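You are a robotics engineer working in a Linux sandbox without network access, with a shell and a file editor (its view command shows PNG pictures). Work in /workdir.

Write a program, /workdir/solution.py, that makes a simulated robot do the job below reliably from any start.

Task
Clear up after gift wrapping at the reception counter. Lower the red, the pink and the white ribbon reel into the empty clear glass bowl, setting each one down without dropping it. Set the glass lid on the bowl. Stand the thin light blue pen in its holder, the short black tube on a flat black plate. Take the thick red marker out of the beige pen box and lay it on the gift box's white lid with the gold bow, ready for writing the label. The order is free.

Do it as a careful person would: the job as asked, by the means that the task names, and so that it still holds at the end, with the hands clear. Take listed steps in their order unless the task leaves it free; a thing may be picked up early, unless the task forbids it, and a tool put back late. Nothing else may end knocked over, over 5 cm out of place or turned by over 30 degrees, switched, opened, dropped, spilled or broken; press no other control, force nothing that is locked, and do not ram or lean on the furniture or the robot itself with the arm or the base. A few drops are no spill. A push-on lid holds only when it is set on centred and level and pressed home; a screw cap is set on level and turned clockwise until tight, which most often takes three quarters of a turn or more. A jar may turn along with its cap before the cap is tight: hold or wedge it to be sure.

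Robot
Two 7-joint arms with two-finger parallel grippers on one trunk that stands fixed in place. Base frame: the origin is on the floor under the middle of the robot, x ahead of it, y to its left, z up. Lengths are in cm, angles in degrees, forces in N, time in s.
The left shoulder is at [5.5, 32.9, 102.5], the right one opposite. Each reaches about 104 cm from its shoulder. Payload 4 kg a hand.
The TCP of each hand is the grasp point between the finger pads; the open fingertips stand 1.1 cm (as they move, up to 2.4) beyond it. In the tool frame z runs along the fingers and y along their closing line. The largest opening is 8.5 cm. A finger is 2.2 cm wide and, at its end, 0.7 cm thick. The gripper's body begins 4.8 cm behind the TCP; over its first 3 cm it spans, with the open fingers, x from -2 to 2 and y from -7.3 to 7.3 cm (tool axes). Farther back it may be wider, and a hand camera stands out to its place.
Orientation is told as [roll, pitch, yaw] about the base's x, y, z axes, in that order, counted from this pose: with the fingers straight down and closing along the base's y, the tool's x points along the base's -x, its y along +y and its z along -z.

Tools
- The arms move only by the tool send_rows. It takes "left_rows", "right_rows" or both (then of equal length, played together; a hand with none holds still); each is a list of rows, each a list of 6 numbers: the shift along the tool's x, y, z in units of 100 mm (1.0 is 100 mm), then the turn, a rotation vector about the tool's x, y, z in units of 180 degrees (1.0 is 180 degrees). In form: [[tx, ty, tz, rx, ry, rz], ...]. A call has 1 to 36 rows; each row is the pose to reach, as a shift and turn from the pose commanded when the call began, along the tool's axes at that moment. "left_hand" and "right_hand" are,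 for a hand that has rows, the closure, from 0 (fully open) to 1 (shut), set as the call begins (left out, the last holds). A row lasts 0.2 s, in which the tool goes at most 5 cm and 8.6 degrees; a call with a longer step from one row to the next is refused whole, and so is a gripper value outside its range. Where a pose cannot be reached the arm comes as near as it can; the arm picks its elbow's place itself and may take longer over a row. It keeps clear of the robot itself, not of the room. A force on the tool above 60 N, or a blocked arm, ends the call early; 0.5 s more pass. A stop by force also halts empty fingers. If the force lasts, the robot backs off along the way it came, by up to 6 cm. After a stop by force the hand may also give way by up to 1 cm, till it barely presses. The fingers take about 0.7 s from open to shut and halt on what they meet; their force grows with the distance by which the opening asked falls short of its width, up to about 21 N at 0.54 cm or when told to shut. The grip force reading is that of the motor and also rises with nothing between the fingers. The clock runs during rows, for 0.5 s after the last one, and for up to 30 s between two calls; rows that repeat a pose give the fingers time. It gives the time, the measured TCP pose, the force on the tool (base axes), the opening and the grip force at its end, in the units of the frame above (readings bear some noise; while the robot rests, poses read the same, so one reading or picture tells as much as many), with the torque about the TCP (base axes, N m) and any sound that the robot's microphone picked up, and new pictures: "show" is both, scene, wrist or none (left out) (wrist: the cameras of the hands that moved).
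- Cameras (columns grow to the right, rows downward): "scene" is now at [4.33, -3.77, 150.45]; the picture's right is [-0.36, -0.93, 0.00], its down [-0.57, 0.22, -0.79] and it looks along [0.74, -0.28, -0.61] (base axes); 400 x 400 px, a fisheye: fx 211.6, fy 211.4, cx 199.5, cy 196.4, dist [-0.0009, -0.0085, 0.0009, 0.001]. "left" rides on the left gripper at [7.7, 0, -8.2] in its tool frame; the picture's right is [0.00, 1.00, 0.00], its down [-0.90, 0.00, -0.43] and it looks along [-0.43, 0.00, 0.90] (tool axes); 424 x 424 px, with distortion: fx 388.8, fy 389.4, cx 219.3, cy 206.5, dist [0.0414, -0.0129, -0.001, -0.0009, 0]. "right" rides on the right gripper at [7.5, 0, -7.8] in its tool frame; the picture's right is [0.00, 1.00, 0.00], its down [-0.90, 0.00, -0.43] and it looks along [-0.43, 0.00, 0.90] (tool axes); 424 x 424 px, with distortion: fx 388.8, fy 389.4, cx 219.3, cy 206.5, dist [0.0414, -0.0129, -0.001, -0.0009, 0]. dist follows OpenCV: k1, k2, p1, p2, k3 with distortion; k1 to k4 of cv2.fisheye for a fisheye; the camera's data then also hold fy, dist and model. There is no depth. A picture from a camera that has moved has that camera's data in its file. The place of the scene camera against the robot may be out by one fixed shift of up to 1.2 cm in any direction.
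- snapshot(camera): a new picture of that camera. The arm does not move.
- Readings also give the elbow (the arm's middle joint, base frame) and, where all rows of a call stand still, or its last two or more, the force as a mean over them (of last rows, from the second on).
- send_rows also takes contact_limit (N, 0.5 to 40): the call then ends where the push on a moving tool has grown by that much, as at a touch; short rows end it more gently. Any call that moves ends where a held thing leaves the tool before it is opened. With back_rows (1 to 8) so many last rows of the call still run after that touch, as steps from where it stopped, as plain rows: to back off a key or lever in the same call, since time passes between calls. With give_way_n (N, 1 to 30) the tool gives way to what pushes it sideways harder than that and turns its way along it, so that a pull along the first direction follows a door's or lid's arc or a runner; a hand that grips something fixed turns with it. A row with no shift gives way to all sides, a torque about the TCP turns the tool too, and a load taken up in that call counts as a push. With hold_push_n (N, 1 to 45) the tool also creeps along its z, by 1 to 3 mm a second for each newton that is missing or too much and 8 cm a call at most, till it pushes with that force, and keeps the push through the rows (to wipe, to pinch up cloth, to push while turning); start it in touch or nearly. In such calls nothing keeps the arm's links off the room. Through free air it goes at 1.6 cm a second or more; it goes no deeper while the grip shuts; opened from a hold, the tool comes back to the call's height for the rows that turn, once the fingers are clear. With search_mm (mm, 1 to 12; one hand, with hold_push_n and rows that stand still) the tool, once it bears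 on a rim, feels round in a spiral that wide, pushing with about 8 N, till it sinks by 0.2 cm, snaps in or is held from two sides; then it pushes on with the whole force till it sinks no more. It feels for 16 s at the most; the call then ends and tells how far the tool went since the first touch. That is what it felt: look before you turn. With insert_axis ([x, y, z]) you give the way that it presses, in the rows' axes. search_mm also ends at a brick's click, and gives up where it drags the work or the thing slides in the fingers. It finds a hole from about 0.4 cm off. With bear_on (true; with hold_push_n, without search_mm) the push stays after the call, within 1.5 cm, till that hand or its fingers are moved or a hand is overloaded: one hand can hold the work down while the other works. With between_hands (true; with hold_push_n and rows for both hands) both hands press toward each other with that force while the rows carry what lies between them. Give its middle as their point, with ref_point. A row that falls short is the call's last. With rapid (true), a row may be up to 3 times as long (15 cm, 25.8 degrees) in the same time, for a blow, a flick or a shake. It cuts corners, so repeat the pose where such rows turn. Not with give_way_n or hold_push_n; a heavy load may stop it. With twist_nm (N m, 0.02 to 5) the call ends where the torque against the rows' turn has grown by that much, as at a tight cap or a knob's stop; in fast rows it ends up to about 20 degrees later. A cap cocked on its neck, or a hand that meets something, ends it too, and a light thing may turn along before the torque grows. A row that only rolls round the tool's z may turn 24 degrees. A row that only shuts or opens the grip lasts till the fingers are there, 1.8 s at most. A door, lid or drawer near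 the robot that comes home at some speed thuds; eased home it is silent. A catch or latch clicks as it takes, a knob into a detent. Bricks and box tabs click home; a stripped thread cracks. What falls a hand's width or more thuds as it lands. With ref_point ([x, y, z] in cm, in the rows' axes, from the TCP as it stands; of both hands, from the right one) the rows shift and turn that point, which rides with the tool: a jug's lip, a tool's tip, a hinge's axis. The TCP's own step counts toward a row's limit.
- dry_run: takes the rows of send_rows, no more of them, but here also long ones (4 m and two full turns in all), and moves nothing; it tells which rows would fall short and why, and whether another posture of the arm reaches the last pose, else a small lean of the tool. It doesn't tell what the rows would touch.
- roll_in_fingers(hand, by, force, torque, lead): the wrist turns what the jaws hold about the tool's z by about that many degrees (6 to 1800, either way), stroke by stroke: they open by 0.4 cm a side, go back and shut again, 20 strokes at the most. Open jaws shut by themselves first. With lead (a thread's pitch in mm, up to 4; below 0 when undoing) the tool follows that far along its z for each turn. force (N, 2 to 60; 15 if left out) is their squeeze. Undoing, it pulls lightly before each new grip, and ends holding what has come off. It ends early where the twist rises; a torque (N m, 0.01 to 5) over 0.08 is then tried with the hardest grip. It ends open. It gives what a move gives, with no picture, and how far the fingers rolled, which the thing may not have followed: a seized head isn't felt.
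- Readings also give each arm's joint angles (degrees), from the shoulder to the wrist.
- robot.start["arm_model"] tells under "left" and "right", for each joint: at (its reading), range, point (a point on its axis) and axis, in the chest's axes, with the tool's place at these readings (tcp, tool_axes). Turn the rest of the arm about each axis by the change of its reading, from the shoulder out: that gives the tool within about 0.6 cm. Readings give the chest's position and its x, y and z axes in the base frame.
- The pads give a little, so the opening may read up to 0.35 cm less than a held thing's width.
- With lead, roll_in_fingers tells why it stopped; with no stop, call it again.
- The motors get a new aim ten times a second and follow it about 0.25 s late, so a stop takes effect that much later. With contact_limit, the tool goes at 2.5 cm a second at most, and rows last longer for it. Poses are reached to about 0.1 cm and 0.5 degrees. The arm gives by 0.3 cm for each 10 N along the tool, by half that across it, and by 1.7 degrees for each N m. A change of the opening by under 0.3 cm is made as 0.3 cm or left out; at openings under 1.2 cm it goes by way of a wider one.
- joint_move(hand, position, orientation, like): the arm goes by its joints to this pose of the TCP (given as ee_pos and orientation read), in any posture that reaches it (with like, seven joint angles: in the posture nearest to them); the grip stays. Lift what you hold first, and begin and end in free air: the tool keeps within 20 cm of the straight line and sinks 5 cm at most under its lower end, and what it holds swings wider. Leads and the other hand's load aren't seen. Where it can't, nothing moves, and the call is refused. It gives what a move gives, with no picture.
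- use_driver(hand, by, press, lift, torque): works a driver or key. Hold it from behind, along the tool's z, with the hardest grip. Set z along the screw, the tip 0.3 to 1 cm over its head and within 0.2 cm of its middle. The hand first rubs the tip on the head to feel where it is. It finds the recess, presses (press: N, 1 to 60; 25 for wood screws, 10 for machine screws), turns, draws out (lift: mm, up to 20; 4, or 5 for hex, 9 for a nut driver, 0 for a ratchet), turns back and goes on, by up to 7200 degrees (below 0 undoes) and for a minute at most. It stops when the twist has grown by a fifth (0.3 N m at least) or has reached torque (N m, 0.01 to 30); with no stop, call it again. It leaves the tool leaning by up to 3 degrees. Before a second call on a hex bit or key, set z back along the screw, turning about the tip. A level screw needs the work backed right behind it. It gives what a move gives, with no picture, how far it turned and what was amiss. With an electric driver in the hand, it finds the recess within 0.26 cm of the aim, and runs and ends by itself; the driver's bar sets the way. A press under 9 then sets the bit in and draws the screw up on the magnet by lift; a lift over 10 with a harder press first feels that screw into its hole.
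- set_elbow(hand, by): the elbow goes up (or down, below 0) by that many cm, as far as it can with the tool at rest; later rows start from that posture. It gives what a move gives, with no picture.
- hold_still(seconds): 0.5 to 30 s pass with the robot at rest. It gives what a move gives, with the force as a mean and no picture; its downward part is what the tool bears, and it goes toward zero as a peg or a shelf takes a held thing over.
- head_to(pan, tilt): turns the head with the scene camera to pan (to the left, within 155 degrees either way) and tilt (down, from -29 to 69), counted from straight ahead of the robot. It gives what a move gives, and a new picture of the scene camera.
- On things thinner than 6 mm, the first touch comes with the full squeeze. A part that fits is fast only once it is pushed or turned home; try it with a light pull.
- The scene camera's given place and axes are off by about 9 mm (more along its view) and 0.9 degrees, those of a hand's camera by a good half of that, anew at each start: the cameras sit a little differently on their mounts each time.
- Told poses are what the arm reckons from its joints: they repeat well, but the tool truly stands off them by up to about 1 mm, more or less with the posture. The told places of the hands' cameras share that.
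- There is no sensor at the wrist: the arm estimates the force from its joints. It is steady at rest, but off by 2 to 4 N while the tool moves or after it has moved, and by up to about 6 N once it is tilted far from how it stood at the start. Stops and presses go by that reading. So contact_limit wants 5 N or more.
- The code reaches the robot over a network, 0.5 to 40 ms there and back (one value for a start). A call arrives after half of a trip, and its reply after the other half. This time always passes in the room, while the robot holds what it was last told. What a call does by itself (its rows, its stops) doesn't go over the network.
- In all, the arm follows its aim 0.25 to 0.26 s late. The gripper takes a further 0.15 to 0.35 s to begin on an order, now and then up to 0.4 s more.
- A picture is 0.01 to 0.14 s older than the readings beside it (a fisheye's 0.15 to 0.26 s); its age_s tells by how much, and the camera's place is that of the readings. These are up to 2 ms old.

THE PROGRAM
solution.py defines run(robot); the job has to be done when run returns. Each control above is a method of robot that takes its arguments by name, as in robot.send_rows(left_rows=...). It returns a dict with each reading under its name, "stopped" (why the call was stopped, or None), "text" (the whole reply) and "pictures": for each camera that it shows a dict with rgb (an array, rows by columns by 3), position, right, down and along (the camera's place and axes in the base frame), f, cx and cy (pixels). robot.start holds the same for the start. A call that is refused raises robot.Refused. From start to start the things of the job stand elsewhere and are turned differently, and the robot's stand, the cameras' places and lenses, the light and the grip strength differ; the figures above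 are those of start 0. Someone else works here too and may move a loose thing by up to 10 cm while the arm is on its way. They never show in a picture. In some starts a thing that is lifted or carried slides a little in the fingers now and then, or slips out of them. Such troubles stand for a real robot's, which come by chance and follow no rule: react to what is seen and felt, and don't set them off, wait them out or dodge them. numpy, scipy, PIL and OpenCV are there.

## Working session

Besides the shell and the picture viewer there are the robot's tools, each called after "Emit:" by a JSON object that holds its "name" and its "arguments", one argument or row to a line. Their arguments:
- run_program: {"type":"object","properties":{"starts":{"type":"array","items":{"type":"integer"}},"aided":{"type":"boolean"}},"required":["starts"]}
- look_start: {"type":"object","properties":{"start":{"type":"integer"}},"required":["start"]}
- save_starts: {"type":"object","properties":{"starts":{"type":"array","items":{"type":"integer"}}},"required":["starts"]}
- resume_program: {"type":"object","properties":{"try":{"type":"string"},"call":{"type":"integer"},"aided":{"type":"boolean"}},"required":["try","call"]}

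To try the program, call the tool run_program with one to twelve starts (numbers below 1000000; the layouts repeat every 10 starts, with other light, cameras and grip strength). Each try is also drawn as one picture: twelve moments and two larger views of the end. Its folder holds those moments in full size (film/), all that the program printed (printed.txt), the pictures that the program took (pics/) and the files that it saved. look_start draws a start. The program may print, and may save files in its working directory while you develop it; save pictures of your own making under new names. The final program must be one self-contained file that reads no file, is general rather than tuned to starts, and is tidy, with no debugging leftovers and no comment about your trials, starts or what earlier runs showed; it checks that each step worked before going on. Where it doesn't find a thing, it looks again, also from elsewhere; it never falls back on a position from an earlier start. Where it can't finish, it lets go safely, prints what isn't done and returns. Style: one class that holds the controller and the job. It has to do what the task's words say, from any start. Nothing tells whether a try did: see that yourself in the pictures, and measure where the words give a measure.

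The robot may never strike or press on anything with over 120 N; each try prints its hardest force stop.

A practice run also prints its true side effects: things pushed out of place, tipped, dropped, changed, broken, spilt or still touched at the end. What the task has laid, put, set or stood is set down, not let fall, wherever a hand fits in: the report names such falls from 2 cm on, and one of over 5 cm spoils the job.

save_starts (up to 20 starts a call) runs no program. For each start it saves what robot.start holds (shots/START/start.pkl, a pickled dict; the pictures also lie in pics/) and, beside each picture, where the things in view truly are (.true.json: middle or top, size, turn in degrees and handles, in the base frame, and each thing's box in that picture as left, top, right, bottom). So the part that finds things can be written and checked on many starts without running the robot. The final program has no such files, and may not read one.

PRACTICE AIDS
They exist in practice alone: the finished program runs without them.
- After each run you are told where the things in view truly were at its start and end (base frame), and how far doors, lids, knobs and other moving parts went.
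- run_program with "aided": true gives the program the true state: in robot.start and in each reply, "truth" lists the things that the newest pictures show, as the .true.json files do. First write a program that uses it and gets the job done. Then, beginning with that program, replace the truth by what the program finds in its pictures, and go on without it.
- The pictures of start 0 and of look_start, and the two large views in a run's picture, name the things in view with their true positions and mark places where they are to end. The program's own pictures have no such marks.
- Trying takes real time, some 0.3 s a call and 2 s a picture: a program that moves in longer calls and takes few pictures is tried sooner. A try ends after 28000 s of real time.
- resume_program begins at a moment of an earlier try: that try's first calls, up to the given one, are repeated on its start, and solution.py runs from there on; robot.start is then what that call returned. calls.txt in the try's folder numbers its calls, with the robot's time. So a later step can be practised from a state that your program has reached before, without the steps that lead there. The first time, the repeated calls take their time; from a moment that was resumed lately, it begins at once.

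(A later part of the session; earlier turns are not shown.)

```bash
cd /workdir; cat parts/a_head.py parts/b_motion.py
```

```text
"""Clear up after gift wrapping: reels into the glass bowl, lid on, pen into its holder,
marker onto the gift box.

Lengths are in cm and angles in degrees. A pose is a pair (position, rotation matrix) in the
base frame. The hand cameras are calibrated on the things they see, the things are kept as
simple solids, and every grasp and path is checked against these solids and the arms' reach.
"""
from contextlib import suppress
from functools import lru_cache
from itertools import combinations, islice, product
from types import SimpleNamespace as Item

import cv2
import numpy as np
from scipy.linalg import block_diag
from scipy.optimize import least_squares
from scipy.spatial import ConvexHull
from scipy.spatial.distance import cdist
from scipy.spatial.transform import Rotation

UP = np.array([0.0, 0.0, 1.0])
HANDS = ("right", "left")
REELS = ("red reel", "pink reel", "white reel")
FINGERS_DOWN = np.diag([-1.0, 1.0, -1.0])
CAMERA_AHEAD = np.diag([1.0, -1.0, -1.0])
FULL_OPENING = 8.5
USUAL_COUNTER_HEIGHT = 100.0


def unit(v):
    return v / np.linalg.norm(v, axis=-1, keepdims=True)


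def turn(axis, degrees):
    return Rotation.from_rotvec(np.asarray(axis, float) * degrees, degrees=True).as_matrix()


def heading(azimuth):
    return np.array([np.cos(np.radians(azimuth)), np.sin(np.radians(azimuth)), 0.0])


def azimuth_of(v):
    return np.degrees(np.arctan2(v[1], v[0]))


def angle_between(a, b):
    return np.degrees(np.arctan2(np.linalg.norm(np.cross(a, b)), np.dot(a, b)))


def turn_between(a, b):
    return np.degrees(Rotation.from_matrix(a.T @ b).magnitude())


def wrapped(degrees):
    return (degrees + 180.0) % 360.0 - 180.0


def shortest_turn(a, b):
    """The smallest rotation that takes direction a to direction b."""
    axis = np.cross(a, b)
    return turn(unit(axis), angle_between(a, b)) if np.linalg.norm(axis) > 1e-9 else np.eye(3)


def tool_axes(azimuth, tilt, spin=0.0):
    """Fingers tilted from straight down toward azimuth; at spin 0 the camera is on top."""
    return turn(UP, azimuth) @ turn([0, 1, 0], -tilt) @ CAMERA_AHEAD @ turn(UP, spin)


def lying_axes(azimuth):
    """Axes of a round thing that lies with its own z toward azimuth."""
    return turn(UP, azimuth) @ turn([0, 1, 0], 90)


def compose(a, b):
    return a[0] + a[1] @ b[0], a[1] @ b[1]


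def inverse(pose):
    return -pose[1].T @ pose[0], pose[1].T


def shifted(pose, by):
    return pose[0] + by, pose[1]


def backed(tool, by):
    return tool[0] - by * tool[1][:, 2], tool[1]


def circle(radius, z, n=36):
    a = np.linspace(0, 2 * np.pi, n, endpoint=False)
    return np.c_[radius * np.cos(a), radius * np.sin(a), np.full(n, float(z))]


def rectangle(length, width, z, rounding=0.0):
    ring = circle(1.0, 0, 16) @ turn(UP, 11.25).T
    return np.sign(ring) * [length / 2 - rounding, width / 2 - rounding, 0] + rounding * ring + z * UP


# Sizes. A thing's own z is its axis; the pen's points away from its tip.
REEL_RADIUS, REEL_HEIGHT = 1.8, 2.6
PEN_RADIUS, PEN_LENGTH, PEN_BARREL = 0.5, 17.5, 10.8
MARKER_RADIUS, MARKER_LENGTH = 0.9, 16.5
BOWL_RADIUS, BOWL_INSIDE, BOWL_HEIGHT, BOWL_FLOOR = 8.7, 7.9, 7.5, 0.5
LID_RADIUS, LID_CONE, KNOB_HEIGHT, KNOB_RADIUS = 8.7, 7.0, 8.2, 1.6
LID_APEX, LID_SEAT = 7.3, 7.5
FLUTE_PERIOD, FLUTE_WIDTH, FLUTE_DEPTH, GLASS_INSIDE, GLASS_OUTSIDE = 22.5, 5.5, 0.4, 8.12, 8.62
HOLDER_PLATE = (7.0, 5.0, 0.7)
RING_RADIUS, HOLDER_HEIGHT, HOLDER_DEPTH = 1.0, 4.8, 3.6
GIFT_SIZE, BOW_RADIUS, BOW_HEIGHT = (17.8, 12.8, 5.3), 5.4, 2.7
PEN_BOX_SIZE = (15.0, 10.0, 13.5)
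FOLDER_SIZE = (24.0, 31.0, 11.0)
TIMER_RADIUS = 4.3

# Where along its axis a rod may be held, what each thing ends on, and from how high it is let down.
GRIP_PLACES = {"pen": (2.5, 5.5), "marker": (0.0, 6.95)}
SUPPORTS = {**dict.fromkeys(REELS, "bowl"), "marker": "gift box", "pen": "holder", "lid": "bowl"}
GATED = (*REELS, "marker")
HOVER = {**dict.fromkeys(REELS, REEL_HEIGHT + 0.6), "marker": 2.0, "pen": HOLDER_DEPTH + 1.2, "lid": 3.5}

# For each opaque thing: its colour, the height of its origin above the counter when at rest,
# and points whose convex hull is its outline in a picture.
REEL_POINTS = np.r_[circle(REEL_RADIUS, REEL_HEIGHT / 2), circle(REEL_RADIUS, -REEL_HEIGHT / 2)]
MARKER_POINTS = np.r_[circle(MARKER_RADIUS, MARKER_LENGTH / 2), circle(MARKER_RADIUS, -MARKER_LENGTH / 2)]
LOOKS = {
    "red reel": Item(colour="red", rest=REEL_HEIGHT / 2, points=REEL_POINTS),
    "pink reel": Item(colour="pink", rest=REEL_HEIGHT / 2, points=REEL_POINTS),
    "white reel": Item(colour="white", rest=REEL_HEIGHT / 2, points=REEL_POINTS),
    "pen": Item(colour="cyan", rest=PEN_RADIUS, points=np.r_[
        circle(PEN_RADIUS, PEN_LENGTH / 2), circle(PEN_RADIUS, PEN_LENGTH / 2 - PEN_BARREL)]),
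    "marker": Item(colour="red", rest=MARKER_LENGTH / 2 + 0.3, points=MARKER_POINTS),
    "blue marker": Item(colour="blue", rest=MARKER_LENGTH / 2 + 0.75, points=MARKER_POINTS),
    "timer": Item(colour="red", rest=4.1, points=np.vstack([
        circle(TIMER_RADIUS * np.cos(a), TIMER_RADIUS * np.sin(a), 48) for a in np.linspace(-1.2, 1.5, 28)])),
    "holder": Item(colour="bright", rest=HOLDER_HEIGHT, points=circle(RING_RADIUS, -0.1, 20)),
    "gift box": Item(colour="white", rest=GIFT_SIZE[2], points=np.r_[
        rectangle(*GIFT_SIZE[:2], 0, 0.2), rectangle(*GIFT_SIZE[:2], -1.9, 0.2)]),
    "pen box": Item(colour="bright", rest=PEN_BOX_SIZE[2], points=np.r_[
        rectangle(*PEN_BOX_SIZE[:2], 0, 1.0), rectangle(*PEN_BOX_SIZE[:2], -PEN_BOX_SIZE[2], 1.0)]),
}
# The mix of red, green and blue in which each colour stands out from its ground.
CONTRAST = {"red": (1.0, -0.8, -0.2), "pink": (0.7, -0.7, 0.6), "white": (0.1, 0.3, 0.6),
            "cyan": (-0.6, 0.6, 0.6), "blue": (-0.5, -0.5, 1.0), "bright": (0.3, 0.4, 0.3)}


def colour_masks(rgb):
    r, g, b = np.moveaxis(cv2.GaussianBlur(rgb, (0, 0), 0.8), 2, 0)
    low, high = np.minimum(np.minimum(r, g), b), np.maximum(np.maximum(r, g), b)
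    return {"red": (r > 75) & (r > 2.0 * g) & (r > 1.8 * b),
            "pink": (r > 90) & (r - g > 0.11 * r + 6) & (b - g > 0.25 * (r - g) - 4) & (g > 0.42 * r) & (r > 0.9 * b),
            "white": (low > 115) & (high - low < 0.19 * high),
            "cyan": (g > 80) & (g - r > 0.2 * g) & (b - r > 0.2 * b) & (g > 0.72 * b) & (b > 0.85 * g),
            "blue": (b > 45) & (b > 1.6 * g) & (b > 2.0 * r),
            "plain": (high < 110) & (cv2.blur(np.abs(cv2.Laplacian(cv2.GaussianBlur(g, (0, 0), 3), -1)), (9, 9)) < 0.09),
            "dark": (high < 90) | ((high < 150) & (r - b < 0.14 * r)),
            "shiny": high > 60 + cv2.medianBlur(np.uint8(high), 31) * 0.9,
            "bright": high > 70}


# Edges of the open finger pads in tool axes: both ends, and the way toward the darker side.
PAD_EDGES = (((1.1, 4.42, -2.0), (1.1, 4.42, 0.4), (0, -1, 0)),
             ((-1.0, 4.25, -1.6), (-1.0, 4.25, 0.5), (1, 0, 0)),
             ((-0.6, 4.25, 1.05), (0.7, 4.25, 1.05), (0, 0, -1)),
             ((1.1, 4.52, -2.65), (1.1, 4.82, -2.65), (0, 0, -1)))


def sample(image, pixels):
    """Bilinear values of an image at an array of pixel positions."""
    pixels = np.asarray(pixels, np.float32)
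    grid = pixels.reshape(-1, pixels.shape[-2], 2) if pixels.ndim > 2 else pixels[None]
    values = cv2.remap(image, grid, None, cv2.INTER_LINEAR)
    return values.reshape(pixels.shape[:-1] + image.shape[2:])


def lens(camera_points, optics):
    """Pixels of points given in a camera's axes; optics is fx, fy, cx, cy, k1, k2, p1, p2."""
    fx, fy, cx, cy, k1, k2, p1, p2 = np.moveaxis(optics, -1, 0)
    depth = np.maximum(camera_points[..., 2], 0.5)
    x, y = np.clip(camera_points[..., 0] / depth, -1.2, 1.2), np.clip(camera_points[..., 1] / depth, -1.2, 1.2)
    r2 = x * x + y * y
    k = 1 + k1 * r2 + k2 * r2 * r2
    return np.stack([fx * (x * k + 2 * p1 * x * y + p2 * (r2 + 2 * x * x)) + cx,
                     fy * (y * k + p1 * (r2 + 2 * y * y) + 2 * p2 * x * y) + cy], -1)


def box_distance(points, half):
    """Signed distance to a box (or rectangle) with these half sides about the origin."""
    excess = np.abs(points) - half
    return np.linalg.norm(np.maximum(excess, 0), axis=-1) + np.minimum(excess.max(axis=-1), 0)


def within(places, near):
    """Whether places lie in the level area near, given as (middle, half sides)."""
    return np.all(np.abs(places[..., :2] - np.asarray(near[0])[:2]) <= near[1], axis=-1)


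def square_grid(half, cell):
    """Offsets (x, y) of the cells of a map; x grows with the row and y with the column."""
    axes = [cell * np.arange(-n, n + 1) for n in np.ceil(np.broadcast_to(half, 2) / cell)]
    return np.stack(np.meshgrid(*axes, indexing="ij"), axis=-1)


def edge_field(image):
    """Size of an image's slope, and its direction as a doubled angle, which has no sign."""
    slope = np.gradient(image, axis=0) + 1j * np.gradient(image, axis=1)
    size = np.abs(slope)
    return size, (slope / np.maximum(size, 1e-9)) ** 2


def outline_template(distance, blur):
    """Weights that pick the edges along the zero line of a signed distance out of an edge map."""
    weight = np.exp(-0.5 * (distance / blur) ** 2)
    return weight / weight.sum() * edge_field(distance)[1]


def correlate(field, template):
    score = cv2.filter2D(np.float32(field.real), -1, np.float32(template.real), borderType=cv2.BORDER_CONSTANT)
    return score + correlate(field.imag, template.imag) if np.iscomplexobj(template) else score


def seen_share(plan, field, template):
    """How well a template matches a map of a plan view, on that part of it which is in view."""
    return correlate(field, template) / (correlate(plan.cover, np.abs(template)) + 0.15)


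def peak(score, places):
    """Place and value of a map's highest point, between the cells."""
    i, j = np.add(np.unravel_index(np.argmax(score[1:-1, 1:-1]), np.subtract(score.shape, 2)), 1)
    before, after = score[[i - 1, i], [j, j - 1]], score[[i + 1, i], [j, j + 1]]
    part = np.clip(0.5 * (before - after) / np.minimum(before + after - 2 * score[i, j], -1e-9), -1, 1)
    return places[i, j] + part * (places[1, 1] - places[0, 0]), score[i, j]


def fingertip(opening):
    """How far the fingertips stand beyond the TCP; they advance as they close."""
    return np.sqrt(5.65 ** 2 - (opening / 2 - 0.5) ** 2) - 3.15


# The robot: arm lengths, and boxes round the hand's body in tool axes.
SHOULDERS = {"right": np.array([6.0, -33.0, 102.5]), "left": np.array([6.0, 33.0, 102.5])}
UPPER_ARM, FOREARM, WRIST_TO_TCP, LINK_RADIUS = 42.1, 31.4, 31.0, 5.3
HAND_BOXES = (((-2, -3.8, -7.8), (2, 3.8, -4.8)), ((-3, -4, -12), (3, 4, -7.8)), ((-5.5, -2, -12), (-3, 2, -8.3)),
              ((6.3, -2.1, -11.8), (10.3, 2.1, -8)), ((4, -4.6, -16.3), (8.5, 4.6, -13.7)))
CAMERA_PLACE, CAMERA_LOOK = np.array([7.6, 0, -8.0]), np.array([-0.43, 0, 0.903])
HOME = {"right": (np.array([42.0, -42.0, 132.0]), tool_axes(-10, 35)),
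        "left": (np.array([42.0, 42.0, 132.0]), tool_axes(10, 35))}
HOME_JOINTS = [0, -13, 0, 76, 0, 82, 0]
TRAVEL_GAP, GUARD, TOUCH, GOES, ROUNDS = 1.5, 14.0, 6.0, 6, 3
STANDOFF, OPEN_TO_TAKE, OPEN_TO_LEAVE = 8.0, 2.2, 1.0

# Views of the whole counter: place looked at, distance, and the tool's azimuth, tilt and spin.
SURVEY = {
    "right": (((70, -40, 107), 47, 0, 46, 0), ((70, -32, 107), 46, 42, 54, 0), ((65, -14, 102), 45, 15, 42, 0),
              ((63, -20, 102), 41, 5, 24, 75), ((70, -33, 107), 46, -30, 55, 0), ((62, -20, 102), 41, 20, 24, -75)),
    "left": (((76, 35, 106), 52, 10, 48, 0), ((73, 23, 103), 46, 0, 44, 0), ((66, 2, 102), 43, -55, 52, 0),
             ((67, 2, 102), 45, -20, 42, 0), ((61, -2, 102), 41, -20, 27, -75), ((68, 7, 102), 42, 20, 50, 0),
             ((61, -2, 102), 41, -35, 28, 75)),
}
OPAQUE = ("timer", "gift box", "marker", "blue marker", "pen box", "holder", "pen", *REELS)
GLASS = ("bowl", "lid")
LANDMARKS = {"marker": 5.0, "pen": 1.0, "bowl": 5.0, "lid": 3.0}
SURVEY_SHIFTS = ((0, 0, 0), (4, -9, 3), (2, 9, 3))
WHOLE_COUNTER = ((68, -5), (30, 62))


def slab(size, low, high):
    return (-size[0] / 2, -size[1] / 2, low), (size[0] / 2, size[1] / 2, high)


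def drum(radius, low, high):
    return (-radius, low), (radius, high)


# Each thing as boxes in its own axes: in x, y and z, or in radius and z for round parts.
# Tall things stand at the pen box's back wall; the folder overhangs a stack of magazines and books.
SOLIDS = {
    **dict.fromkeys(REELS, [drum(REEL_RADIUS, -REEL_HEIGHT / 2, REEL_HEIGHT / 2)]),
    **dict.fromkeys(("marker", "blue marker"), [drum(MARKER_RADIUS, -MARKER_LENGTH / 2, MARKER_LENGTH / 2)]),
    "pen": [drum(PEN_RADIUS, -PEN_LENGTH / 2, PEN_LENGTH / 2)],
    "timer": [drum(TIMER_RADIUS, -4.1, 2.2), drum(3.7, 2.2, 3.5), drum(2.5, 3.5, TIMER_RADIUS)],
    "holder": [drum(RING_RADIUS, -HOLDER_HEIGHT, 0), slab(HOLDER_PLATE, -HOLDER_HEIGHT, HOLDER_PLATE[2] - HOLDER_HEIGHT)],
    "gift box": [slab(GIFT_SIZE, -GIFT_SIZE[2], 0), drum(BOW_RADIUS, 0, BOW_HEIGHT)],
    "pen box": [((-7.5, -5, -13.5), (7.5, -4.3, 0)), ((-7.5, -5, -13.5), (-6.8, 5, 0)),
                ((6.8, -5, -13.5), (7.5, 5, 0)), ((-7.5, 3.2, -13.5), (7.5, 5.5, 14))],
    "bowl": [((BOWL_INSIDE, 0), (BOWL_RADIUS, BOWL_HEIGHT))],
    "lid": [drum(LID_RADIUS * (1 - k / 6), LID_CONE * k / 6, LID_CONE * (k + 1) / 6) for k in range(6)]
    + [drum(KNOB_RADIUS, LID_CONE, 10)],
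    "folder": [slab(FOLDER_SIZE, -1.6, 0), ((-13.5, -14.6, -3.1), (12, 20, -1.6)), ((-16, -10.5, -11), (12, 22, -3.1))],
}


def solid_distance(name, points):
    """Signed distances to a thing, of points given in its own axes."""
    radial = np.stack([np.hypot(points[:, 0], points[:, 1]), points[:, 2]], axis=1)
    return np.min([box_distance((radial if len(low) == 2 else points) - np.add(low, high) / 2, np.subtract(high, low) / 2)
                   for low, high in SOLIDS[name]], axis=0)


@lru_cache(maxsize=None)
def solid_points(name):
    """Points on the sides of a round thing."""
    return np.vstack([circle(high[0], z, int(4 + 4 * high[0])) for low, high in SOLIDS[name]
                      for z in np.linspace(low[1], high[1], int(2 + (high[1] - low[1]) / 1.2))])


def box_points(low, high, step):
    lines = [np.linspace(a, b, int(np.ceil((b - a) / step)) + 1) for a, b in zip(low, high)]
    grid = np.stack(np.meshgrid(*lines), axis=-1).reshape(-1, 3)
    return grid[np.any(np.isclose(grid, low) | np.isclose(grid, high), axis=1)]


@lru_cache(maxsize=None)
def hand_points(opening):
    """Points on hand and wrist in tool axes, and the room that each of them needs."""
    tip, half = fingertip(opening), opening / 2
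    knuckle = -6.4 - 1.7 * (fingertip(0) - tip)
    links = [(half + 1.6, tip - 4.0), (half + 3.1, tip - 5.2), (6.9, knuckle), (6.0, knuckle - 1.2), (4.0, -9.5)]
    finger = [(box_points((-1.1, half, tip - 1.6), (1.1, half + 0.8, tip), 0.85), 0.15),
              (box_points((-1.1, half, tip - 3.8), (1.1, half + 1.4, tip - 2.6), 1.45), 0.2),
              (box_points((-1.9, half, tip - 6.2), (1.9, half + 1.4, tip - 4.6), 1.9), 0.3),
< truncated lines 321-396 >
...nts down."""
    if not is_lying(pose):
        return [(pose[0], pose[1] @ turn(UP, yaw)) for yaw in range(0, 360, step)]
    axis = pose[1][:, 2]
    down = unit(axis[2] * axis - UP)
    return [(pose[0], np.c_[down, np.cross(end * axis, down), end * axis]) for end in (1, -1)[:1 + (name != "pen")]]


def grasps(name, lying):
    """The ways to hold a thing: tool poses in its own axes, and the width between the fingers."""
    def grasp(axes, along, depth, width=2 * radius_of(name)):
        return Item(pose=(along * UP + (depth - fingertip(width)) * axes[:, 2], axes), width=width)

    found = []
    for tilt, spin in product(range(0, 140, 5), (0, 180)):
        axes, sine, cosine = tool_axes(0, tilt, spin), np.sin(np.radians(tilt)), np.cos(np.radians(tilt))
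        if lying and tilt >= 40 and tilt % 10 == 0:
            depth = min(1.0, (0.8 * radius_of(name) - 1.1 * abs(cosine)) / sine)
            found += [grasp(axes, along, depth) for along in GRIP_PLACES.get(name, (0.0,))]
        elif lying:
            continue
        elif name in REELS and tilt <= 60:
            found.append(grasp(axes, tilt / 70, (tilt / 70 + REEL_HEIGHT / 2 - 0.35 - 1.1 * sine) / cosine))
        elif name == "lid" and tilt <= 60:
            found.append(grasp(axes, KNOB_HEIGHT, 1.3, 2 * KNOB_RADIUS))
        elif name in GRIP_PLACES and 30 <= tilt <= 90:
            found += [grasp(axes, along, 1.0) for along in GRIP_PLACES[name]]
    if lying and name in REELS:
        found += [grasp(np.c_[np.cross(side * UP, heading(roll)), side * UP, heading(roll)], 0.0, 0.7, REEL_HEIGHT)
                  for roll, side in product(range(-50, 51, 10), (1, -1))]
    return found


def other(hand):
    return HANDS[1 - HANDS.index(hand)]


class GiftWrapTidier:
    """Controls the robot and does the job. A step that does not work raises RuntimeError."""

    def __init__(self, robot):
        self.robot = robot
        self.mishaps = (RuntimeError, ValueError, LookupError, robot.Refused)
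        self.reply = robot.start
        self.mount = {hand: np.zeros(6) for hand in HANDS}
        self.calibrated = False
        self.counter = USUAL_COUNTER_HEIGHT
        self.counter_edges = None
        self.things = {}
        self.unsure = set()
        self.held = None
        self.quality = {}

    # ---------------------------------------------------------------- moving

    def pose(self, hand):
        axes = Rotation.from_euler("xyz", self.reply[f"{hand}_orientation"], degrees=True).as_matrix()
        return np.array(self.reply[f"{hand}_ee_pos"], float), axes @ FINGERS_DOWN

    def opening(self, hand):
        return float(np.clip(self.reply[f"{hand}_opening"], 0, FULL_OPENING))

    def load(self, hand):
        return self.held if self.held and self.held.hand == hand else None

    def note(self, reply):
        """Take in a reply; notice where the held thing now is, or that it has gone."""
        self.reply = {**self.reply, "stopped": None, **reply}
        held = self.held
        if held:
            self.things[held.name] = compose(self.pose(held.hand), inverse(held.pose))
            if self.opening(held.hand) < held.width * 0.4 or "left the" in (self.reply["stopped"] or ""):
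                self.held = None
                del self.things[held.name]
                raise RuntimeError(f"the {held.name} slipped out of the fingers")

    def follow(self, hand, places, axes, **options):
        """Move through the poses. Tells whether something stopped the hand."""
        done = 0
        while done < len(places):
            place, frame = self.pose(hand)
            turns = Rotation.from_matrix(frame.T @ axes[done:done + 36]).as_rotvec() / np.pi
            rows = np.c_[(places[done:done + 36] - place) @ frame / 10, turns]
            rows = rows[np.cumsum(np.linalg.norm(turns, axis=1) > 0.9) == 0]
            self.note(self.robot.send_rows(**{f"{hand}_rows": rows.tolist()}, **options))
            done += len(rows)
            if self.reply["stopped"]:
                return True
            place, frame = self.pose(hand)
            if np.linalg.norm(place - places[done - 1]) > 1.0 or turn_between(frame, axes[done - 1]) > 4.0:
                raise RuntimeError(f"the {hand} arm fell short of its way")
        return False

    def glide(self, hand, goal, guard=None):
        """Go straight to a pose; with a guard (N), slowly and only as long as nothing is touched."""
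        start = self.pose(hand)
        length, angle = extent(hand, start, goal)
        pace = 0.55 if self.load(hand) else 1.0
        count = int(max(length / (0.5 if guard else 2.8 * pace), angle / (5.0 * pace))) + 2
        parts = np.arange(1, count + 1) / count
        parts = parts if guard else parts * parts * (3 - 2 * parts)
        if self.follow(hand, *between(hand, start, goal, parts), **({"contact_limit": guard} if guard else {})):
            raise RuntimeError(f"the {hand} hand met something on its way")

    def touch_down(self, hand, goal):
        """Lower the hand until it bears on something; an early touch counts only if it repeats.
        Gives the height of the touch above goal, or None if nothing was felt."""
        for _ in range(3):
            above = self.pose(hand)[0][2] - goal[0][2]
            heights = np.r_[np.arange(above - 0.4, 0.9, -0.4), np.arange(min(above - 0.1, 0.8), -2.0, -0.125)]
            places, axes = goal[0] + np.outer(heights, UP), np.tile(goal[1], (len(heights), 1, 1))
            if not self.follow(hand, places, axes, contact_limit=TOUCH):
                return None
            touch = self.pose(hand)[0][2] - goal[0][2]
            if touch < 0.2 or above - touch < 0.2:
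                break
        return touch

    def set_fingers(self, hand, opening):
        """Drive the fingers to an opening; 0 grips."""
        closure = float(np.clip(1 - opening / FULL_OPENING, 0, 1))
        self.note(self.robot.send_rows(**{f"{hand}_rows": [[0.0] * 6] * 3, f"{hand}_hand": closure}))

    def travel(self, hand, goal):
        for waypoint in self.route(hand, self.pose(hand), goal):
            self.glide(hand, waypoint)
            self.raise_elbow(hand)

    def raise_elbow(self, hand):
        """Bring the elbow back up if it has strayed from where the plans expect it."""
        stray = posture(hand, *stacked([self.pose(hand)])).elbow[0] - self.reply[f"{hand}_elbow"]
        if np.linalg.norm(stray) > 7.0:
            self.note(self.robot.set_elbow(hand=hand, by=max(stray[2], 1.0)))

    def unwind(self, hand):
        """Bring an arm that is in free air into its home posture, with the camera on top."""
        orientation = Rotation.from_matrix(HOME[hand][1] @ FINGERS_DOWN).as_euler("xyz", degrees=True)
        self.note(self.robot.joint_move(hand=hand, position=HOME[hand][0].tolist(),
                                        orientation=orientation.tolist(), like=HOME_JOINTS))

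    def park(self, hand):
        if np.linalg.norm(self.pose(hand)[0] - HOME[hand][0]) > 1.0:
            self.travel(hand, HOME[hand])
        if np.abs(np.subtract(self.reply[f"{hand}_joint angles"], HOME_JOINTS)).max() > 45:
            self.unwind(hand)

    def withdraw(self, hand):
        """Get an empty hand out of wherever it has stopped, and park it."""
        if self.opening(hand) > 0.3 and self.reply[f"{hand}_gripper_force"] > 8:
            self.set_fingers(hand, self.opening(hand) + OPEN_TO_LEAVE)
        for way_out in (lambda pose: pose, lambda pose: backed(pose, 5.0), lambda pose: shifted(pose, 8 * UP)):
            with suppress(*self.mishaps):
                self.glide(hand, way_out(self.pose(hand)), GUARD)
                return self.park(hand)
        with suppress(*self.mishaps):
            self.glide(hand, shifted(self.pose(hand), max(HOME[hand][0][2] - self.pose(hand)[0][2], 0) * UP), GUARD)
        if self.pose(hand)[0][2] > self.counter + 24:
            self.unwind(hand)

    # ---------------------------------------------------------------- room and reach

    def distances(self, points, ignore=()):
        """Distance of each point to the nearest thing, as far as it is under 8 cm."""
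        flat = points.reshape(-1, 3)
        nearest = np.full(len(flat), 8.0)
        for name, (place, axes) in self.things.items():
            bound = 8 + max(np.linalg.norm(np.abs(box).max(axis=0)) for box in SOLIDS[name])
            close = np.flatnonzero(np.abs(flat[:, 1] - place[1]) < bound) if name not in ignore else []
            close = close[np.sum((flat[close] - place) ** 2, axis=1) < bound ** 2] if len(close) else close
            if len(close):
                nearest[close] = np.minimum(nearest[close], solid_distance(name, (flat[close] - place) @ axes))
        return nearest.reshape(points.shape[:-1])

    def arm_balls(self, hand):
        """Middles and radii of balls that cover an arm where it now is."""
        place, axes = self.pose(hand)
        own = np.array([[0, -3.5, -1], [0, 3.5, -1], [0, -4, -6], [0, 4, -6], [7.5, 0, -10], [5.5, -2, -15], [5.5, 2, -15],
                        [-2, 0, -11], [0, 0, -16], [0, 0, -21], [0, 0, -26]])
        elbow = np.array(self.reply[f"{hand}_elbow"])
        links = np.r_[np.linspace(place - WRIST_TO_TCP * axes[:, 2], elbow, 7), np.linspace(elbow, SHOULDERS[hand], 8)]
        return np.r_[place + own @ axes.T, links], np.r_[[4.2] * 7, [5.0] * 4, [6.0] * 15]

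    def gaps(self, hand, places, axes, opening, load=None, ignore=(), low=False):
        """For many tool poses, the room to spare at each point of the arm and its load.
        With low, the finger pads may come down to the counter."""
        own, room = hand_points(round(opening, 1))
        if load:
            place, frame = inverse(load.pose)
            carried = place + solid_points(load.name) @ frame.T
            own, room, ignore = np.r_[own, carried], np.r_[room, np.full(len(carried), 0.2)], (*ignore, load.name)
        arm = posture(hand, places, axes)
        forearm = np.linspace(arm.wrist, arm.elbow, 7, axis=1)[:, 1:]
        points = np.concatenate([places[:, None] + own @ axes.transpose(0, 2, 1), forearm], axis=1)
        room = np.r_[room, np.full(6, LINK_RADIUS)]
        spare = np.minimum(self.distances(points, ignore), points[..., 2] - self.counter + 1.2 * low * (room < 0.25))
        middles, radii = self.arm_balls(other(hand))
        near = cdist(np.r_[places, arm.wrist], middles).min(axis=1).reshape(2, -1).min(axis=0) < 40
        if near.any():
            apart = (cdist(points[near].reshape(-1, 3), middles) - radii).min(axis=1) - 3.0
            spare[near] = np.minimum(spare[near], apart.reshape(near.sum(), -1))
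        return spare - room

    def ease(self, hand, places, axes, opening, enough=1.0, **options):
        """How well the arm reaches and fits at many tool poses: below 0 it does not, about 1 is well."""
        reach = posture(hand, places, axes).reach
        fit = np.full(len(places), -1.0)
        for part in np.array_split(np.flatnonzero(reach >= 0), 1 + len(places) // 1000):
            if len(part):
                fit[part] = self.gaps(hand, places[part], axes[part], opening, **options).min(axis=1) / enough
        return np.minimum(reach, fit) * (1 + 0.1 * (reach + np.minimum(fit, 2))).clip(min=1)

    @staticmethod
    def ways_out(pose):
        """Poses behind and above a pose."""
        flat = unit(pose[1][:, 2] * [1, 1, 0] + 0.02 * unit(pose[0] * [1, 1, 0]))
        moves = sorted(product((2.5, 5, 8, 10, 13, 17, 22), (0, 2, 4.5, 8, 14), (0, 10, 22)),
                       key=lambda move: np.hypot(*move[:2]) + 0.15 * move[2])
        return [backed(pose, 5), backed(pose, 9)] + [
            (pose[0] + rise * UP - back * flat, turn(np.cross(flat, UP), lean) @ pose[1]) for rise, back, lean in moves]

    def passage(self, hand, start, goal, opening, load, ignore=()):
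        """A test for the legs of a way from start to goal. The room it asks for narrows toward the ends."""
        first = stacked([start])
        owed = np.minimum(self.gaps(hand, *first, opening, load, ignore)[0], 0) - 0.05
        least_reach = min(0.0, posture(hand, *first).reach[0] - 0.15)

        def passable(a, b):
            length, angle = extent(hand, a, b)
            places, axes = between(hand, a, b, np.linspace(0, 1, int(max(length / 0.9, angle / 3.5)) + 2))
            if posture(hand, places, axes).reach.min() < least_reach:
                return False
            needed = np.clip(0.1 * (cdist(places, [start[0], goal[0]]).min(axis=1, keepdims=True) - 4), 0, TRAVEL_GAP)
            leaving = np.linalg.norm(places - start[0], axis=1, keepdims=True) < 12
            return all(np.all(self.gaps(hand, places[k::4], axes[k::4], opening, load, ignore) >= (needed + owed * leaving)[k::4])
                       for k in (2, 0, 1, 3) if k < len(places))
        return passable

    def route(self, hand, start, goal, opening=None, load=None):
        """Waypoints of a short, free way from start to goal."""
        opening, load = self.opening(hand) if opening is None else opening, load or self.load(hand)
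        passable = self.passage(hand, start, goal, opening, load)
        if passable(start, goal):
            return [goal]
        exits, entries = ([end] + self.roomy(hand, self.ways_out(end), opening, load) for end in (start, goal))
        leaves = lru_cache(None)(lambda i: i == 0 or passable(start, exits[i]))
        arrives = lru_cache(None)(lambda k: k == 0 or passable(entries[k], goal))

        def cost(pair):
            way = np.array([start[0], exits[pair[0]][0], entries[pair[1]][0], goal[0]])
            return np.linalg.norm(np.diff(way, axis=0), axis=1).sum() + 0.3 * way[1:3, 2].sum()

        pairs = sorted(product(range(len(exits)), range(len(entries))), key=cost)
        pairs = pairs[:40] + pairs[40:400:4] + pairs[400::23]
        for i, k in islice((pair for pair in pairs if leaves(pair[0]) and arrives(pair[1])), 150):
            if passable(exits[i], entries[k]):
                return [exits[i]] * (i > 0) + [entries[k]] * (k > 0) + [goal]
        middle = (start[0] + goal[0]) / 2
        for height, distance in ((124, 52), (132, 44)):
            bearing = azimuth_of(middle - SHOULDERS[hand])
            via = SHOULDERS[hand] * [1, 1, 0] + distance * heading(bearing) + height * UP, tool_axes(bearing, 35)
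            i = next((i for i in range(len(exits)) if leaves(i) and passable(exits[i], via)), None)
            k = next((k for k in range(len(entries)) if arrives(k) and passable(via, entries[k])), None)
            if i is not None and k is not None:
                return [exits[i]] * (i > 0) + [via] + [entries[k]] * (k > 0) + [goal]
        raise RuntimeError(f"there is no free way for the {hand} hand")

    def roomy(self, hand, poses, opening, load):
        """Those of the poses that the arm reaches with room to spare."""
        return [pose for pose, ease in zip(poses, self.ease(hand, *stacked(poses), opening, load=load)) if ease > 0.1]
```

```bash
cd /workdir; sed -n 316,400p parts/a_head.py; cat parts/e_plan.py
```

```text
    knuckle = -6.4 - 1.7 * (fingertip(0) - tip)
    links = [(half + 1.6, tip - 4.0), (half + 3.1, tip - 5.2), (6.9, knuckle), (6.0, knuckle - 1.2), (4.0, -9.5)]
    finger = [(box_points((-1.1, half, tip - 1.6), (1.1, half + 0.8, tip), 0.85), 0.15),
              (box_points((-1.1, half, tip - 3.8), (1.1, half + 1.4, tip - 2.6), 1.45), 0.2),
              (box_points((-1.9, half, tip - 6.2), (1.9, half + 1.4, tip - 4.6), 1.9), 0.3),
              (np.vstack([np.linspace((x, *a), (x, *b), 3, endpoint=False)
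                          for x in (-1.4, 1.4) for a, b in zip(links, links[1:])]), 0.35)]
    parts = finger + [(points * [1, -1, 1], room) for points, room in finger]
    parts += [(box_points(low, high, 2.0), 0.6) for low, high in HAND_BOXES]
    parts.append((np.outer(np.linspace(-15, -WRIST_TO_TCP, 6), UP), LINK_RADIUS))
    return np.vstack([p for p, _ in parts]), np.concatenate([np.full(len(p), room) for p, room in parts])


def gate_of(tool):
    """The pose from which a load is brought in, along the fingers, to be set down at this one."""
    return shifted(backed(tool, STANDOFF), UP)


def stacked(poses):
    return np.array([p[0] for p in poses]), np.array([p[1] for p in poses])


def view_pose(target, distance, azimuth, tilt, spin):
    """The tool pose at which its camera looks at target."""
    axes = tool_axes(azimuth, tilt, spin)
    return np.asarray(target) - axes @ (distance * CAMERA_LOOK + CAMERA_PLACE), axes


def posture(hand, places, axes):
    """The arm with its elbow up, for many tool poses: its elbow and wrist, its last joint's
    angle, and how well it reaches (below 0 it does not; 1 is easily)."""
    def signed(a, b, about):
        return np.degrees(np.arctan2(np.sum(np.cross(a, b) * about, axis=1), np.sum(a * b, axis=1)))

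    wrist = places - WRIST_TO_TCP * axes[:, :, 2]
    span = np.linalg.norm(wrist - SHOULDERS[hand], axis=1, keepdims=True)
    out = (wrist - SHOULDERS[hand]) / span
    along = (span ** 2 + UPPER_ARM ** 2 - FOREARM ** 2) / (2 * span)
    upper = along * out + np.sqrt(np.maximum(UPPER_ARM ** 2 - along ** 2, 1.0)) * unit(UP - out[:, 2:] * out)
    forearm = unit(span * out - upper)
    hinge = unit(np.cross(forearm, axes[:, :, 2]) + 1e-9)
    roll, bend = signed(unit(np.cross(upper, forearm)), hinge, forearm), signed(forearm, axes[:, :, 2], hinge)
    spin = signed(hinge, -axes[:, :, 1], axes[:, :, 2])
    reach = np.min([(72.2 - span[:, 0]) / 3, (span[:, 0] - 32) / 5, (115 - np.abs(roll)) / 40, (bend - 18) / 15,
                    (112 - bend) / 10, (166 - np.abs(spin)) / 15], axis=0)
    return Item(elbow=SHOULDERS[hand] + upper, wrist=wrist, spin=spin, reach=np.minimum(reach, 1))


def between(hand, start, goal, parts):
    """Poses on the straight way from start to goal, at these parts of it. The tool spins the way
    round that keeps the arm's last joint within its range."""
    swing = shortest_turn(start[1][:, 2], goal[1][:, 2])

    def swung(t):
        turns = Rotation.from_rotvec(np.outer(t, Rotation.from_matrix(swing).as_rotvec())).as_matrix()
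        return start[0] + np.outer(t, goal[0] - start[0]), turns @ start[1]

    twist = azimuth_of((swing @ start[1]).T @ goal[1][:, 0])
    last_spin = np.unwrap(posture(hand, *swung(np.linspace(0, 1, 12))).spin, period=360)[-1] + twist
    twist += wrapped(last_spin) - last_spin
    places, axes = swung(parts)
    return places, axes @ turn(np.outer(parts, UP), twist)


def extent(hand, start, goal):
    """Length and whole turn of the straight way from start to goal."""
    axes = between(hand, start, goal, np.linspace(0, 1, 7))[1]
    turns = Rotation.from_matrix(axes[:-1].transpose(0, 2, 1) @ axes[1:]).magnitude()
    return np.linalg.norm(goal[0] - start[0]), np.degrees(turns.sum())


def radius_of(name):
    return SOLIDS[name][0][1][0]


def is_lying(pose):
    return abs(pose[1][2, 2]) < 0.2


def variants(name, pose, step=15):
    """The poses of a round thing that are the same as this one. Lying, its own x points down."""
    if not is_lying(pose):
        return [(pose[0], pose[1] @ turn(UP, yaw)) for yaw in range(0, 360, step)]
    axis = pose[1][:, 2]
    down = unit(axis[2] * axis - UP)
    # ---------------------------------------------------------------- planning

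    def room_at(self, name, poses, ignore=()):
        """The distance that a thing would keep from the others in each of these poses."""
        places, axes = stacked(poses)
        points = places[:, None] + solid_points(name) @ axes.transpose(0, 2, 1)
        return self.distances(points, (name, *ignore)).min(axis=1)

    def resting(self, name, places, floor):
        """Poses of a thing set down at these places, in groups that are the same to the eye."""
        if name in GRIP_PLACES or is_lying(self.things[name]):
            return [[(self.standing(place, floor + radius_of(name))[0], lying_axes(azimuth))]
                    for place in places for azimuth in range(0, 360, 15)]
        return [variants(name, self.standing(place, floor - SOLIDS[name][0][0][1])) for place in places]

    def goals(self, name):
        """The poses in which a thing may end, and how well liked each of them is."""
        place, axes = self.things[SUPPORTS[name]]
        if name == "lid":
            groups = [variants(name, (place + LID_SEAT * UP, np.eye(3)))]
        elif name == "pen":
            groups = [variants(name, (place + (PEN_LENGTH / 2 - HOLDER_DEPTH) * UP, np.eye(3)))]
        elif name == "marker":
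            groups = self.resting(name, [place], GIFT_SIZE[2] + BOW_HEIGHT)
        else:
            spots = np.r_[circle(5.0, 0, 20), circle(3.8, 0, 18), circle(2.5, 0, 12), circle(1.2, 0, 6)]
            groups = self.resting(name, place + spots, BOWL_FLOOR)
        room = self.room_at(name, [group[0] for group in groups], () if name in REELS else (SUPPORTS[name],))
        goals = [(pose, min(like, 1.2)) for group, like in zip(groups, 2 * room - 0.5 if name in REELS else room / 2 - 0.5)
                 if like > 0 for pose in group]
        to_come = sum(not self.is_done(reel) for reel in REELS if reel != name)
        return self.packed(name, goals, to_come) if name in REELS and to_come and goals else goals

    def packed(self, name, goals, to_come):
        """Goals in the bowl, liked no better than the room they leave for the reels still to come."""
        spots, spot_of = np.unique([pose[0][:2] for pose, _ in goals], axis=0, return_inverse=True)
        spots = np.c_[spots, np.full(len(spots), self.counter + BOWL_FLOOR + REEL_HEIGHT / 2)]
        later = [(pose, 1.0) for spot in spots for pose in variants(name, (spot, np.eye(3)))]
        eases, homes, rooms = [], [], []
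        for hand, grasp in product(HANDS, grasps(name, False)[2:16:2]):
            ease = self.put_ease(name, hand, grasp, later)
            good = np.flatnonzero(ease > 0.1)
            if len(good):
                places, axes = self.tool_poses([later[k][0] for k in good], grasp)
                own, room = hand_points(grasp.width + OPEN_TO_LEAVE)
                points = (places[:, None] + own[room < 0.25] @ axes.transpose(0, 2, 1)).reshape(-1, 3)
                fingers = np.array([solid_distance(name, points - spot).reshape(len(good), -1).min(axis=1) for spot in spots])
                eases.append(ease[good])
                homes.append(good * len(spots) // len(later))
                rooms.append(np.minimum(fingers - 0.2, 2 * (cdist(spots, spots[homes[-1]]) - 2 * REEL_RADIUS) - 0.5))
        if not eases:
            return goals
        eases, homes, rooms = np.concatenate(eases), np.concatenate(homes), np.hstack(rooms)
        outlook = np.minimum(eases, rooms)
        if to_come > 1:
            outlook = np.array([np.minimum(row, np.minimum(row, rooms).max(axis=1)[homes]) for row in outlook])
        outlook = np.maximum(outlook.max(axis=1), 0.01)
        return [(pose, min(like, outlook[spot])) for (pose, like), spot in zip(goals, spot_of.ravel())]

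    def spare_places(self, name):
        """Groups of poses on the bare counter where a thing can be left for a while."""
        places = (np.asarray(WHOLE_COUNTER[0]) + square_grid(WHOLE_COUNTER[1], 2.5)).reshape(-1, 2)

        def inside(points):
            return -(points[..., :2] @ self.counter_edges[:, :2].T + self.counter_edges[:, 2]).max(axis=-1)

        places = places[inside(places) > 3.0]
        places = places[self.distances(np.c_[places, np.full(len(places), self.counter + 0.5)], (name,)) > 2.0]
        groups = self.resting(name, places, 0.0)
        if not groups:
            return []
        places, axes = stacked([group[0] for group in groups])
        edge = inside(places[:, None] + solid_points(name) @ axes.transpose(0, 2, 1)).min(axis=1)
        room = np.minimum(self.room_at(name, [group[0] for group in groups]), edge + 0.5)
        return [groups[k] for k in np.argsort(-room)[:400] if room[k] > 1.0]

    def stopovers(self, name):
        """Poses on the counter from which another grasp takes a thing to its goal, with their likings."""
        groups, goals = self.spare_places(name), self.goals(name)
        if not groups or not goals:
            return []
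        poses = [pose for group in groups for pose in group]
        onward = sorted(((self.put_ease(name, hand, grasp, goals).max(), hand, grasp)
                         for hand, grasp in product(HANDS, grasps(name, is_lying(poses[0])))), key=lambda option: -option[0])
        eases = [np.minimum(ease, self.pick_ease(name, hand, grasp, poses)) for ease, hand, grasp in onward[:8]]
        liking = np.max(eases, axis=0).reshape(len(groups), -1).max(axis=1)
        return [(pose, liking[k]) for k in np.argsort(-liking)[:40 * 24 // len(groups[0]) // 4] if liking[k] > 0
                for pose in groups[k]]

    def lift_height(self, name):
        """How far a thing is raised before it is carried off: out of the pen box or the holder, if it is in."""
        place, axes = self.things[name]
        if name not in GRIP_PLACES or is_lying((place, axes)):
            return 1.0 if name in REELS else 2.0
        lowest = place[2] + SOLIDS[name][0][0][1] * abs(axes[2, 2])
        rims = [self.things[n][0][2] for n in ("pen box", "holder") if n in self.things
                and np.linalg.norm((place - self.things[n][0])[:2]) < (8 if n == "pen box" else 3)]
        return max([2.0] + [rim + 1.5 - lowest for rim in rims])

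    @staticmethod
    def tool_poses(poses, grasp):
        places, axes = stacked(poses)
        return places + axes @ grasp.pose[0], axes @ grasp.pose[1]

    def access(self, name, hand, grasp, poses, opening, rise, enough):
        """How well a hand with this grasp comes in, fits and rises, for each pose of the thing."""
        places, axes = self.tool_poses(poses, grasp)
        shifts = (0.0, -STANDOFF * axes[:, :, 2], rise * UP, -STANDOFF / 2 * axes[:, :, 2])
        ease = np.where(np.all([posture(hand, places + shift, axes).reach > 0 for shift in shifts[:3]], axis=0), 2.0, -1.0)
        for shift in shifts:
            keep = ease > 0
            if keep.any():
                ease[keep] = np.minimum(ease[keep], self.ease(hand, (places + shift)[keep], axes[keep], opening,
                                                              enough, ignore=(name,), low=True))
        return ease

    def pick_ease(self, name, hand, grasp, poses, rise=2.0):
        return self.access(name, hand, grasp, poses, grasp.width + OPEN_TO_TAKE, rise, 1.3)

    def put_ease(self, name, hand, grasp, goals):
        fits = self.access(name, hand, grasp, [pose for pose, _ in goals], grasp.width + OPEN_TO_LEAVE, HOVER[name], 1.0)
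        return np.minimum([like for _, like in goals], fits) * (1 + 0.1 * fits.clip(0, 1))

    def plan(self, name):
        """Choose hand, grasp and goal for a thing; the goal is a stopover where no one grasp does it."""
        starts = variants(name, self.things[name], 5)
        picks = []
        for hand, grasp in product(HANDS, grasps(name, is_lying(starts[0]))):
            eases = self.pick_ease(name, hand, grasp, starts, self.lift_height(name))
            if eases.max() > 0:
                picks.append(Item(name=name, hand=hand, pose=grasp.pose, width=grasp.width,
                                  start=starts[np.argmax(eases)], ease=eases.max(), troubled=False))
        picks.sort(key=lambda pick: -pick.ease)
        options = self.options(picks, self.goals(name), True)
        if not options or options[0].ease < 0.25:
            options = sorted(options[:15] + self.options(picks[:12], self.stopovers(name), False), key=lambda o: -o.ease)
        option = self.deliverable(options)
        if not option:
            raise RuntimeError(f"no grasp takes the {name} to its place")
        return option

    def options(self, picks, goals, final):
        """The best goals for each of these ways to hold a thing, best first."""
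        found = []
        for pick in picks if goals else []:
            eases = self.put_ease(pick.name, pick.hand, pick, goals)
            found += [Item(pick=pick, goal=goals[k][0], final=final, ease=min(pick.ease, eases[k]) + 0.1 * (pick.ease * eases[k]))
                      for k in np.argsort(-eases)[:4] if eases[k] > 0]
        return sorted(found, key=lambda option: -option.ease)

    def deliverable(self, options):
        """The first of the options for which there is a free way from the grasp to the goal."""
        for option in options[:30]:
            load, tool = option.pick, compose(option.goal, option.pick.pose)
            start = self.pose(load.hand) if self.held else shifted(compose(load.start, load.pose), self.lift_height(load.name) * UP)
            over = shifted(tool, HOVER[load.name] * UP)
            try:
                self.route(load.hand, start, gate_of(tool) if load.name in GATED else over, load.width, load)
                if load.name not in GATED or self.passage(load.hand, gate_of(tool), over, load.width, load)(gate_of(tool), over):
                    return option
            except RuntimeError:
                continue
        return None

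    def is_done(self, name):
        """Whether a thing, as last seen, is where it belongs."""
        if name not in self.things or SUPPORTS[name] not in self.things or (self.held and self.held.name == name):
            return False
        place, axes = compose(inverse(self.things[SUPPORTS[name]]), self.things[name])
        if name == "lid":
            return np.hypot(*place[:2]) < 1.2 and abs(place[2] - LID_SEAT) < 1
        if name == "pen":
            mouth = place - axes[:, 2] * place[2] / max(axes[2, 2], 0.1)
            return axes[2, 2] > 0.95 and np.hypot(*mouth[:2]) < 0.7 and place[2] < PEN_LENGTH / 2 - HOLDER_DEPTH + 1.2
        if name == "marker":
            return box_distance(place[:2], np.array(GIFT_SIZE[:2]) / 2) < -0.5 and 0 < place[2] < 4.6 and abs(axes[2, 2]) < 0.4
        return self.in_bowl(self.things[name][0])
```

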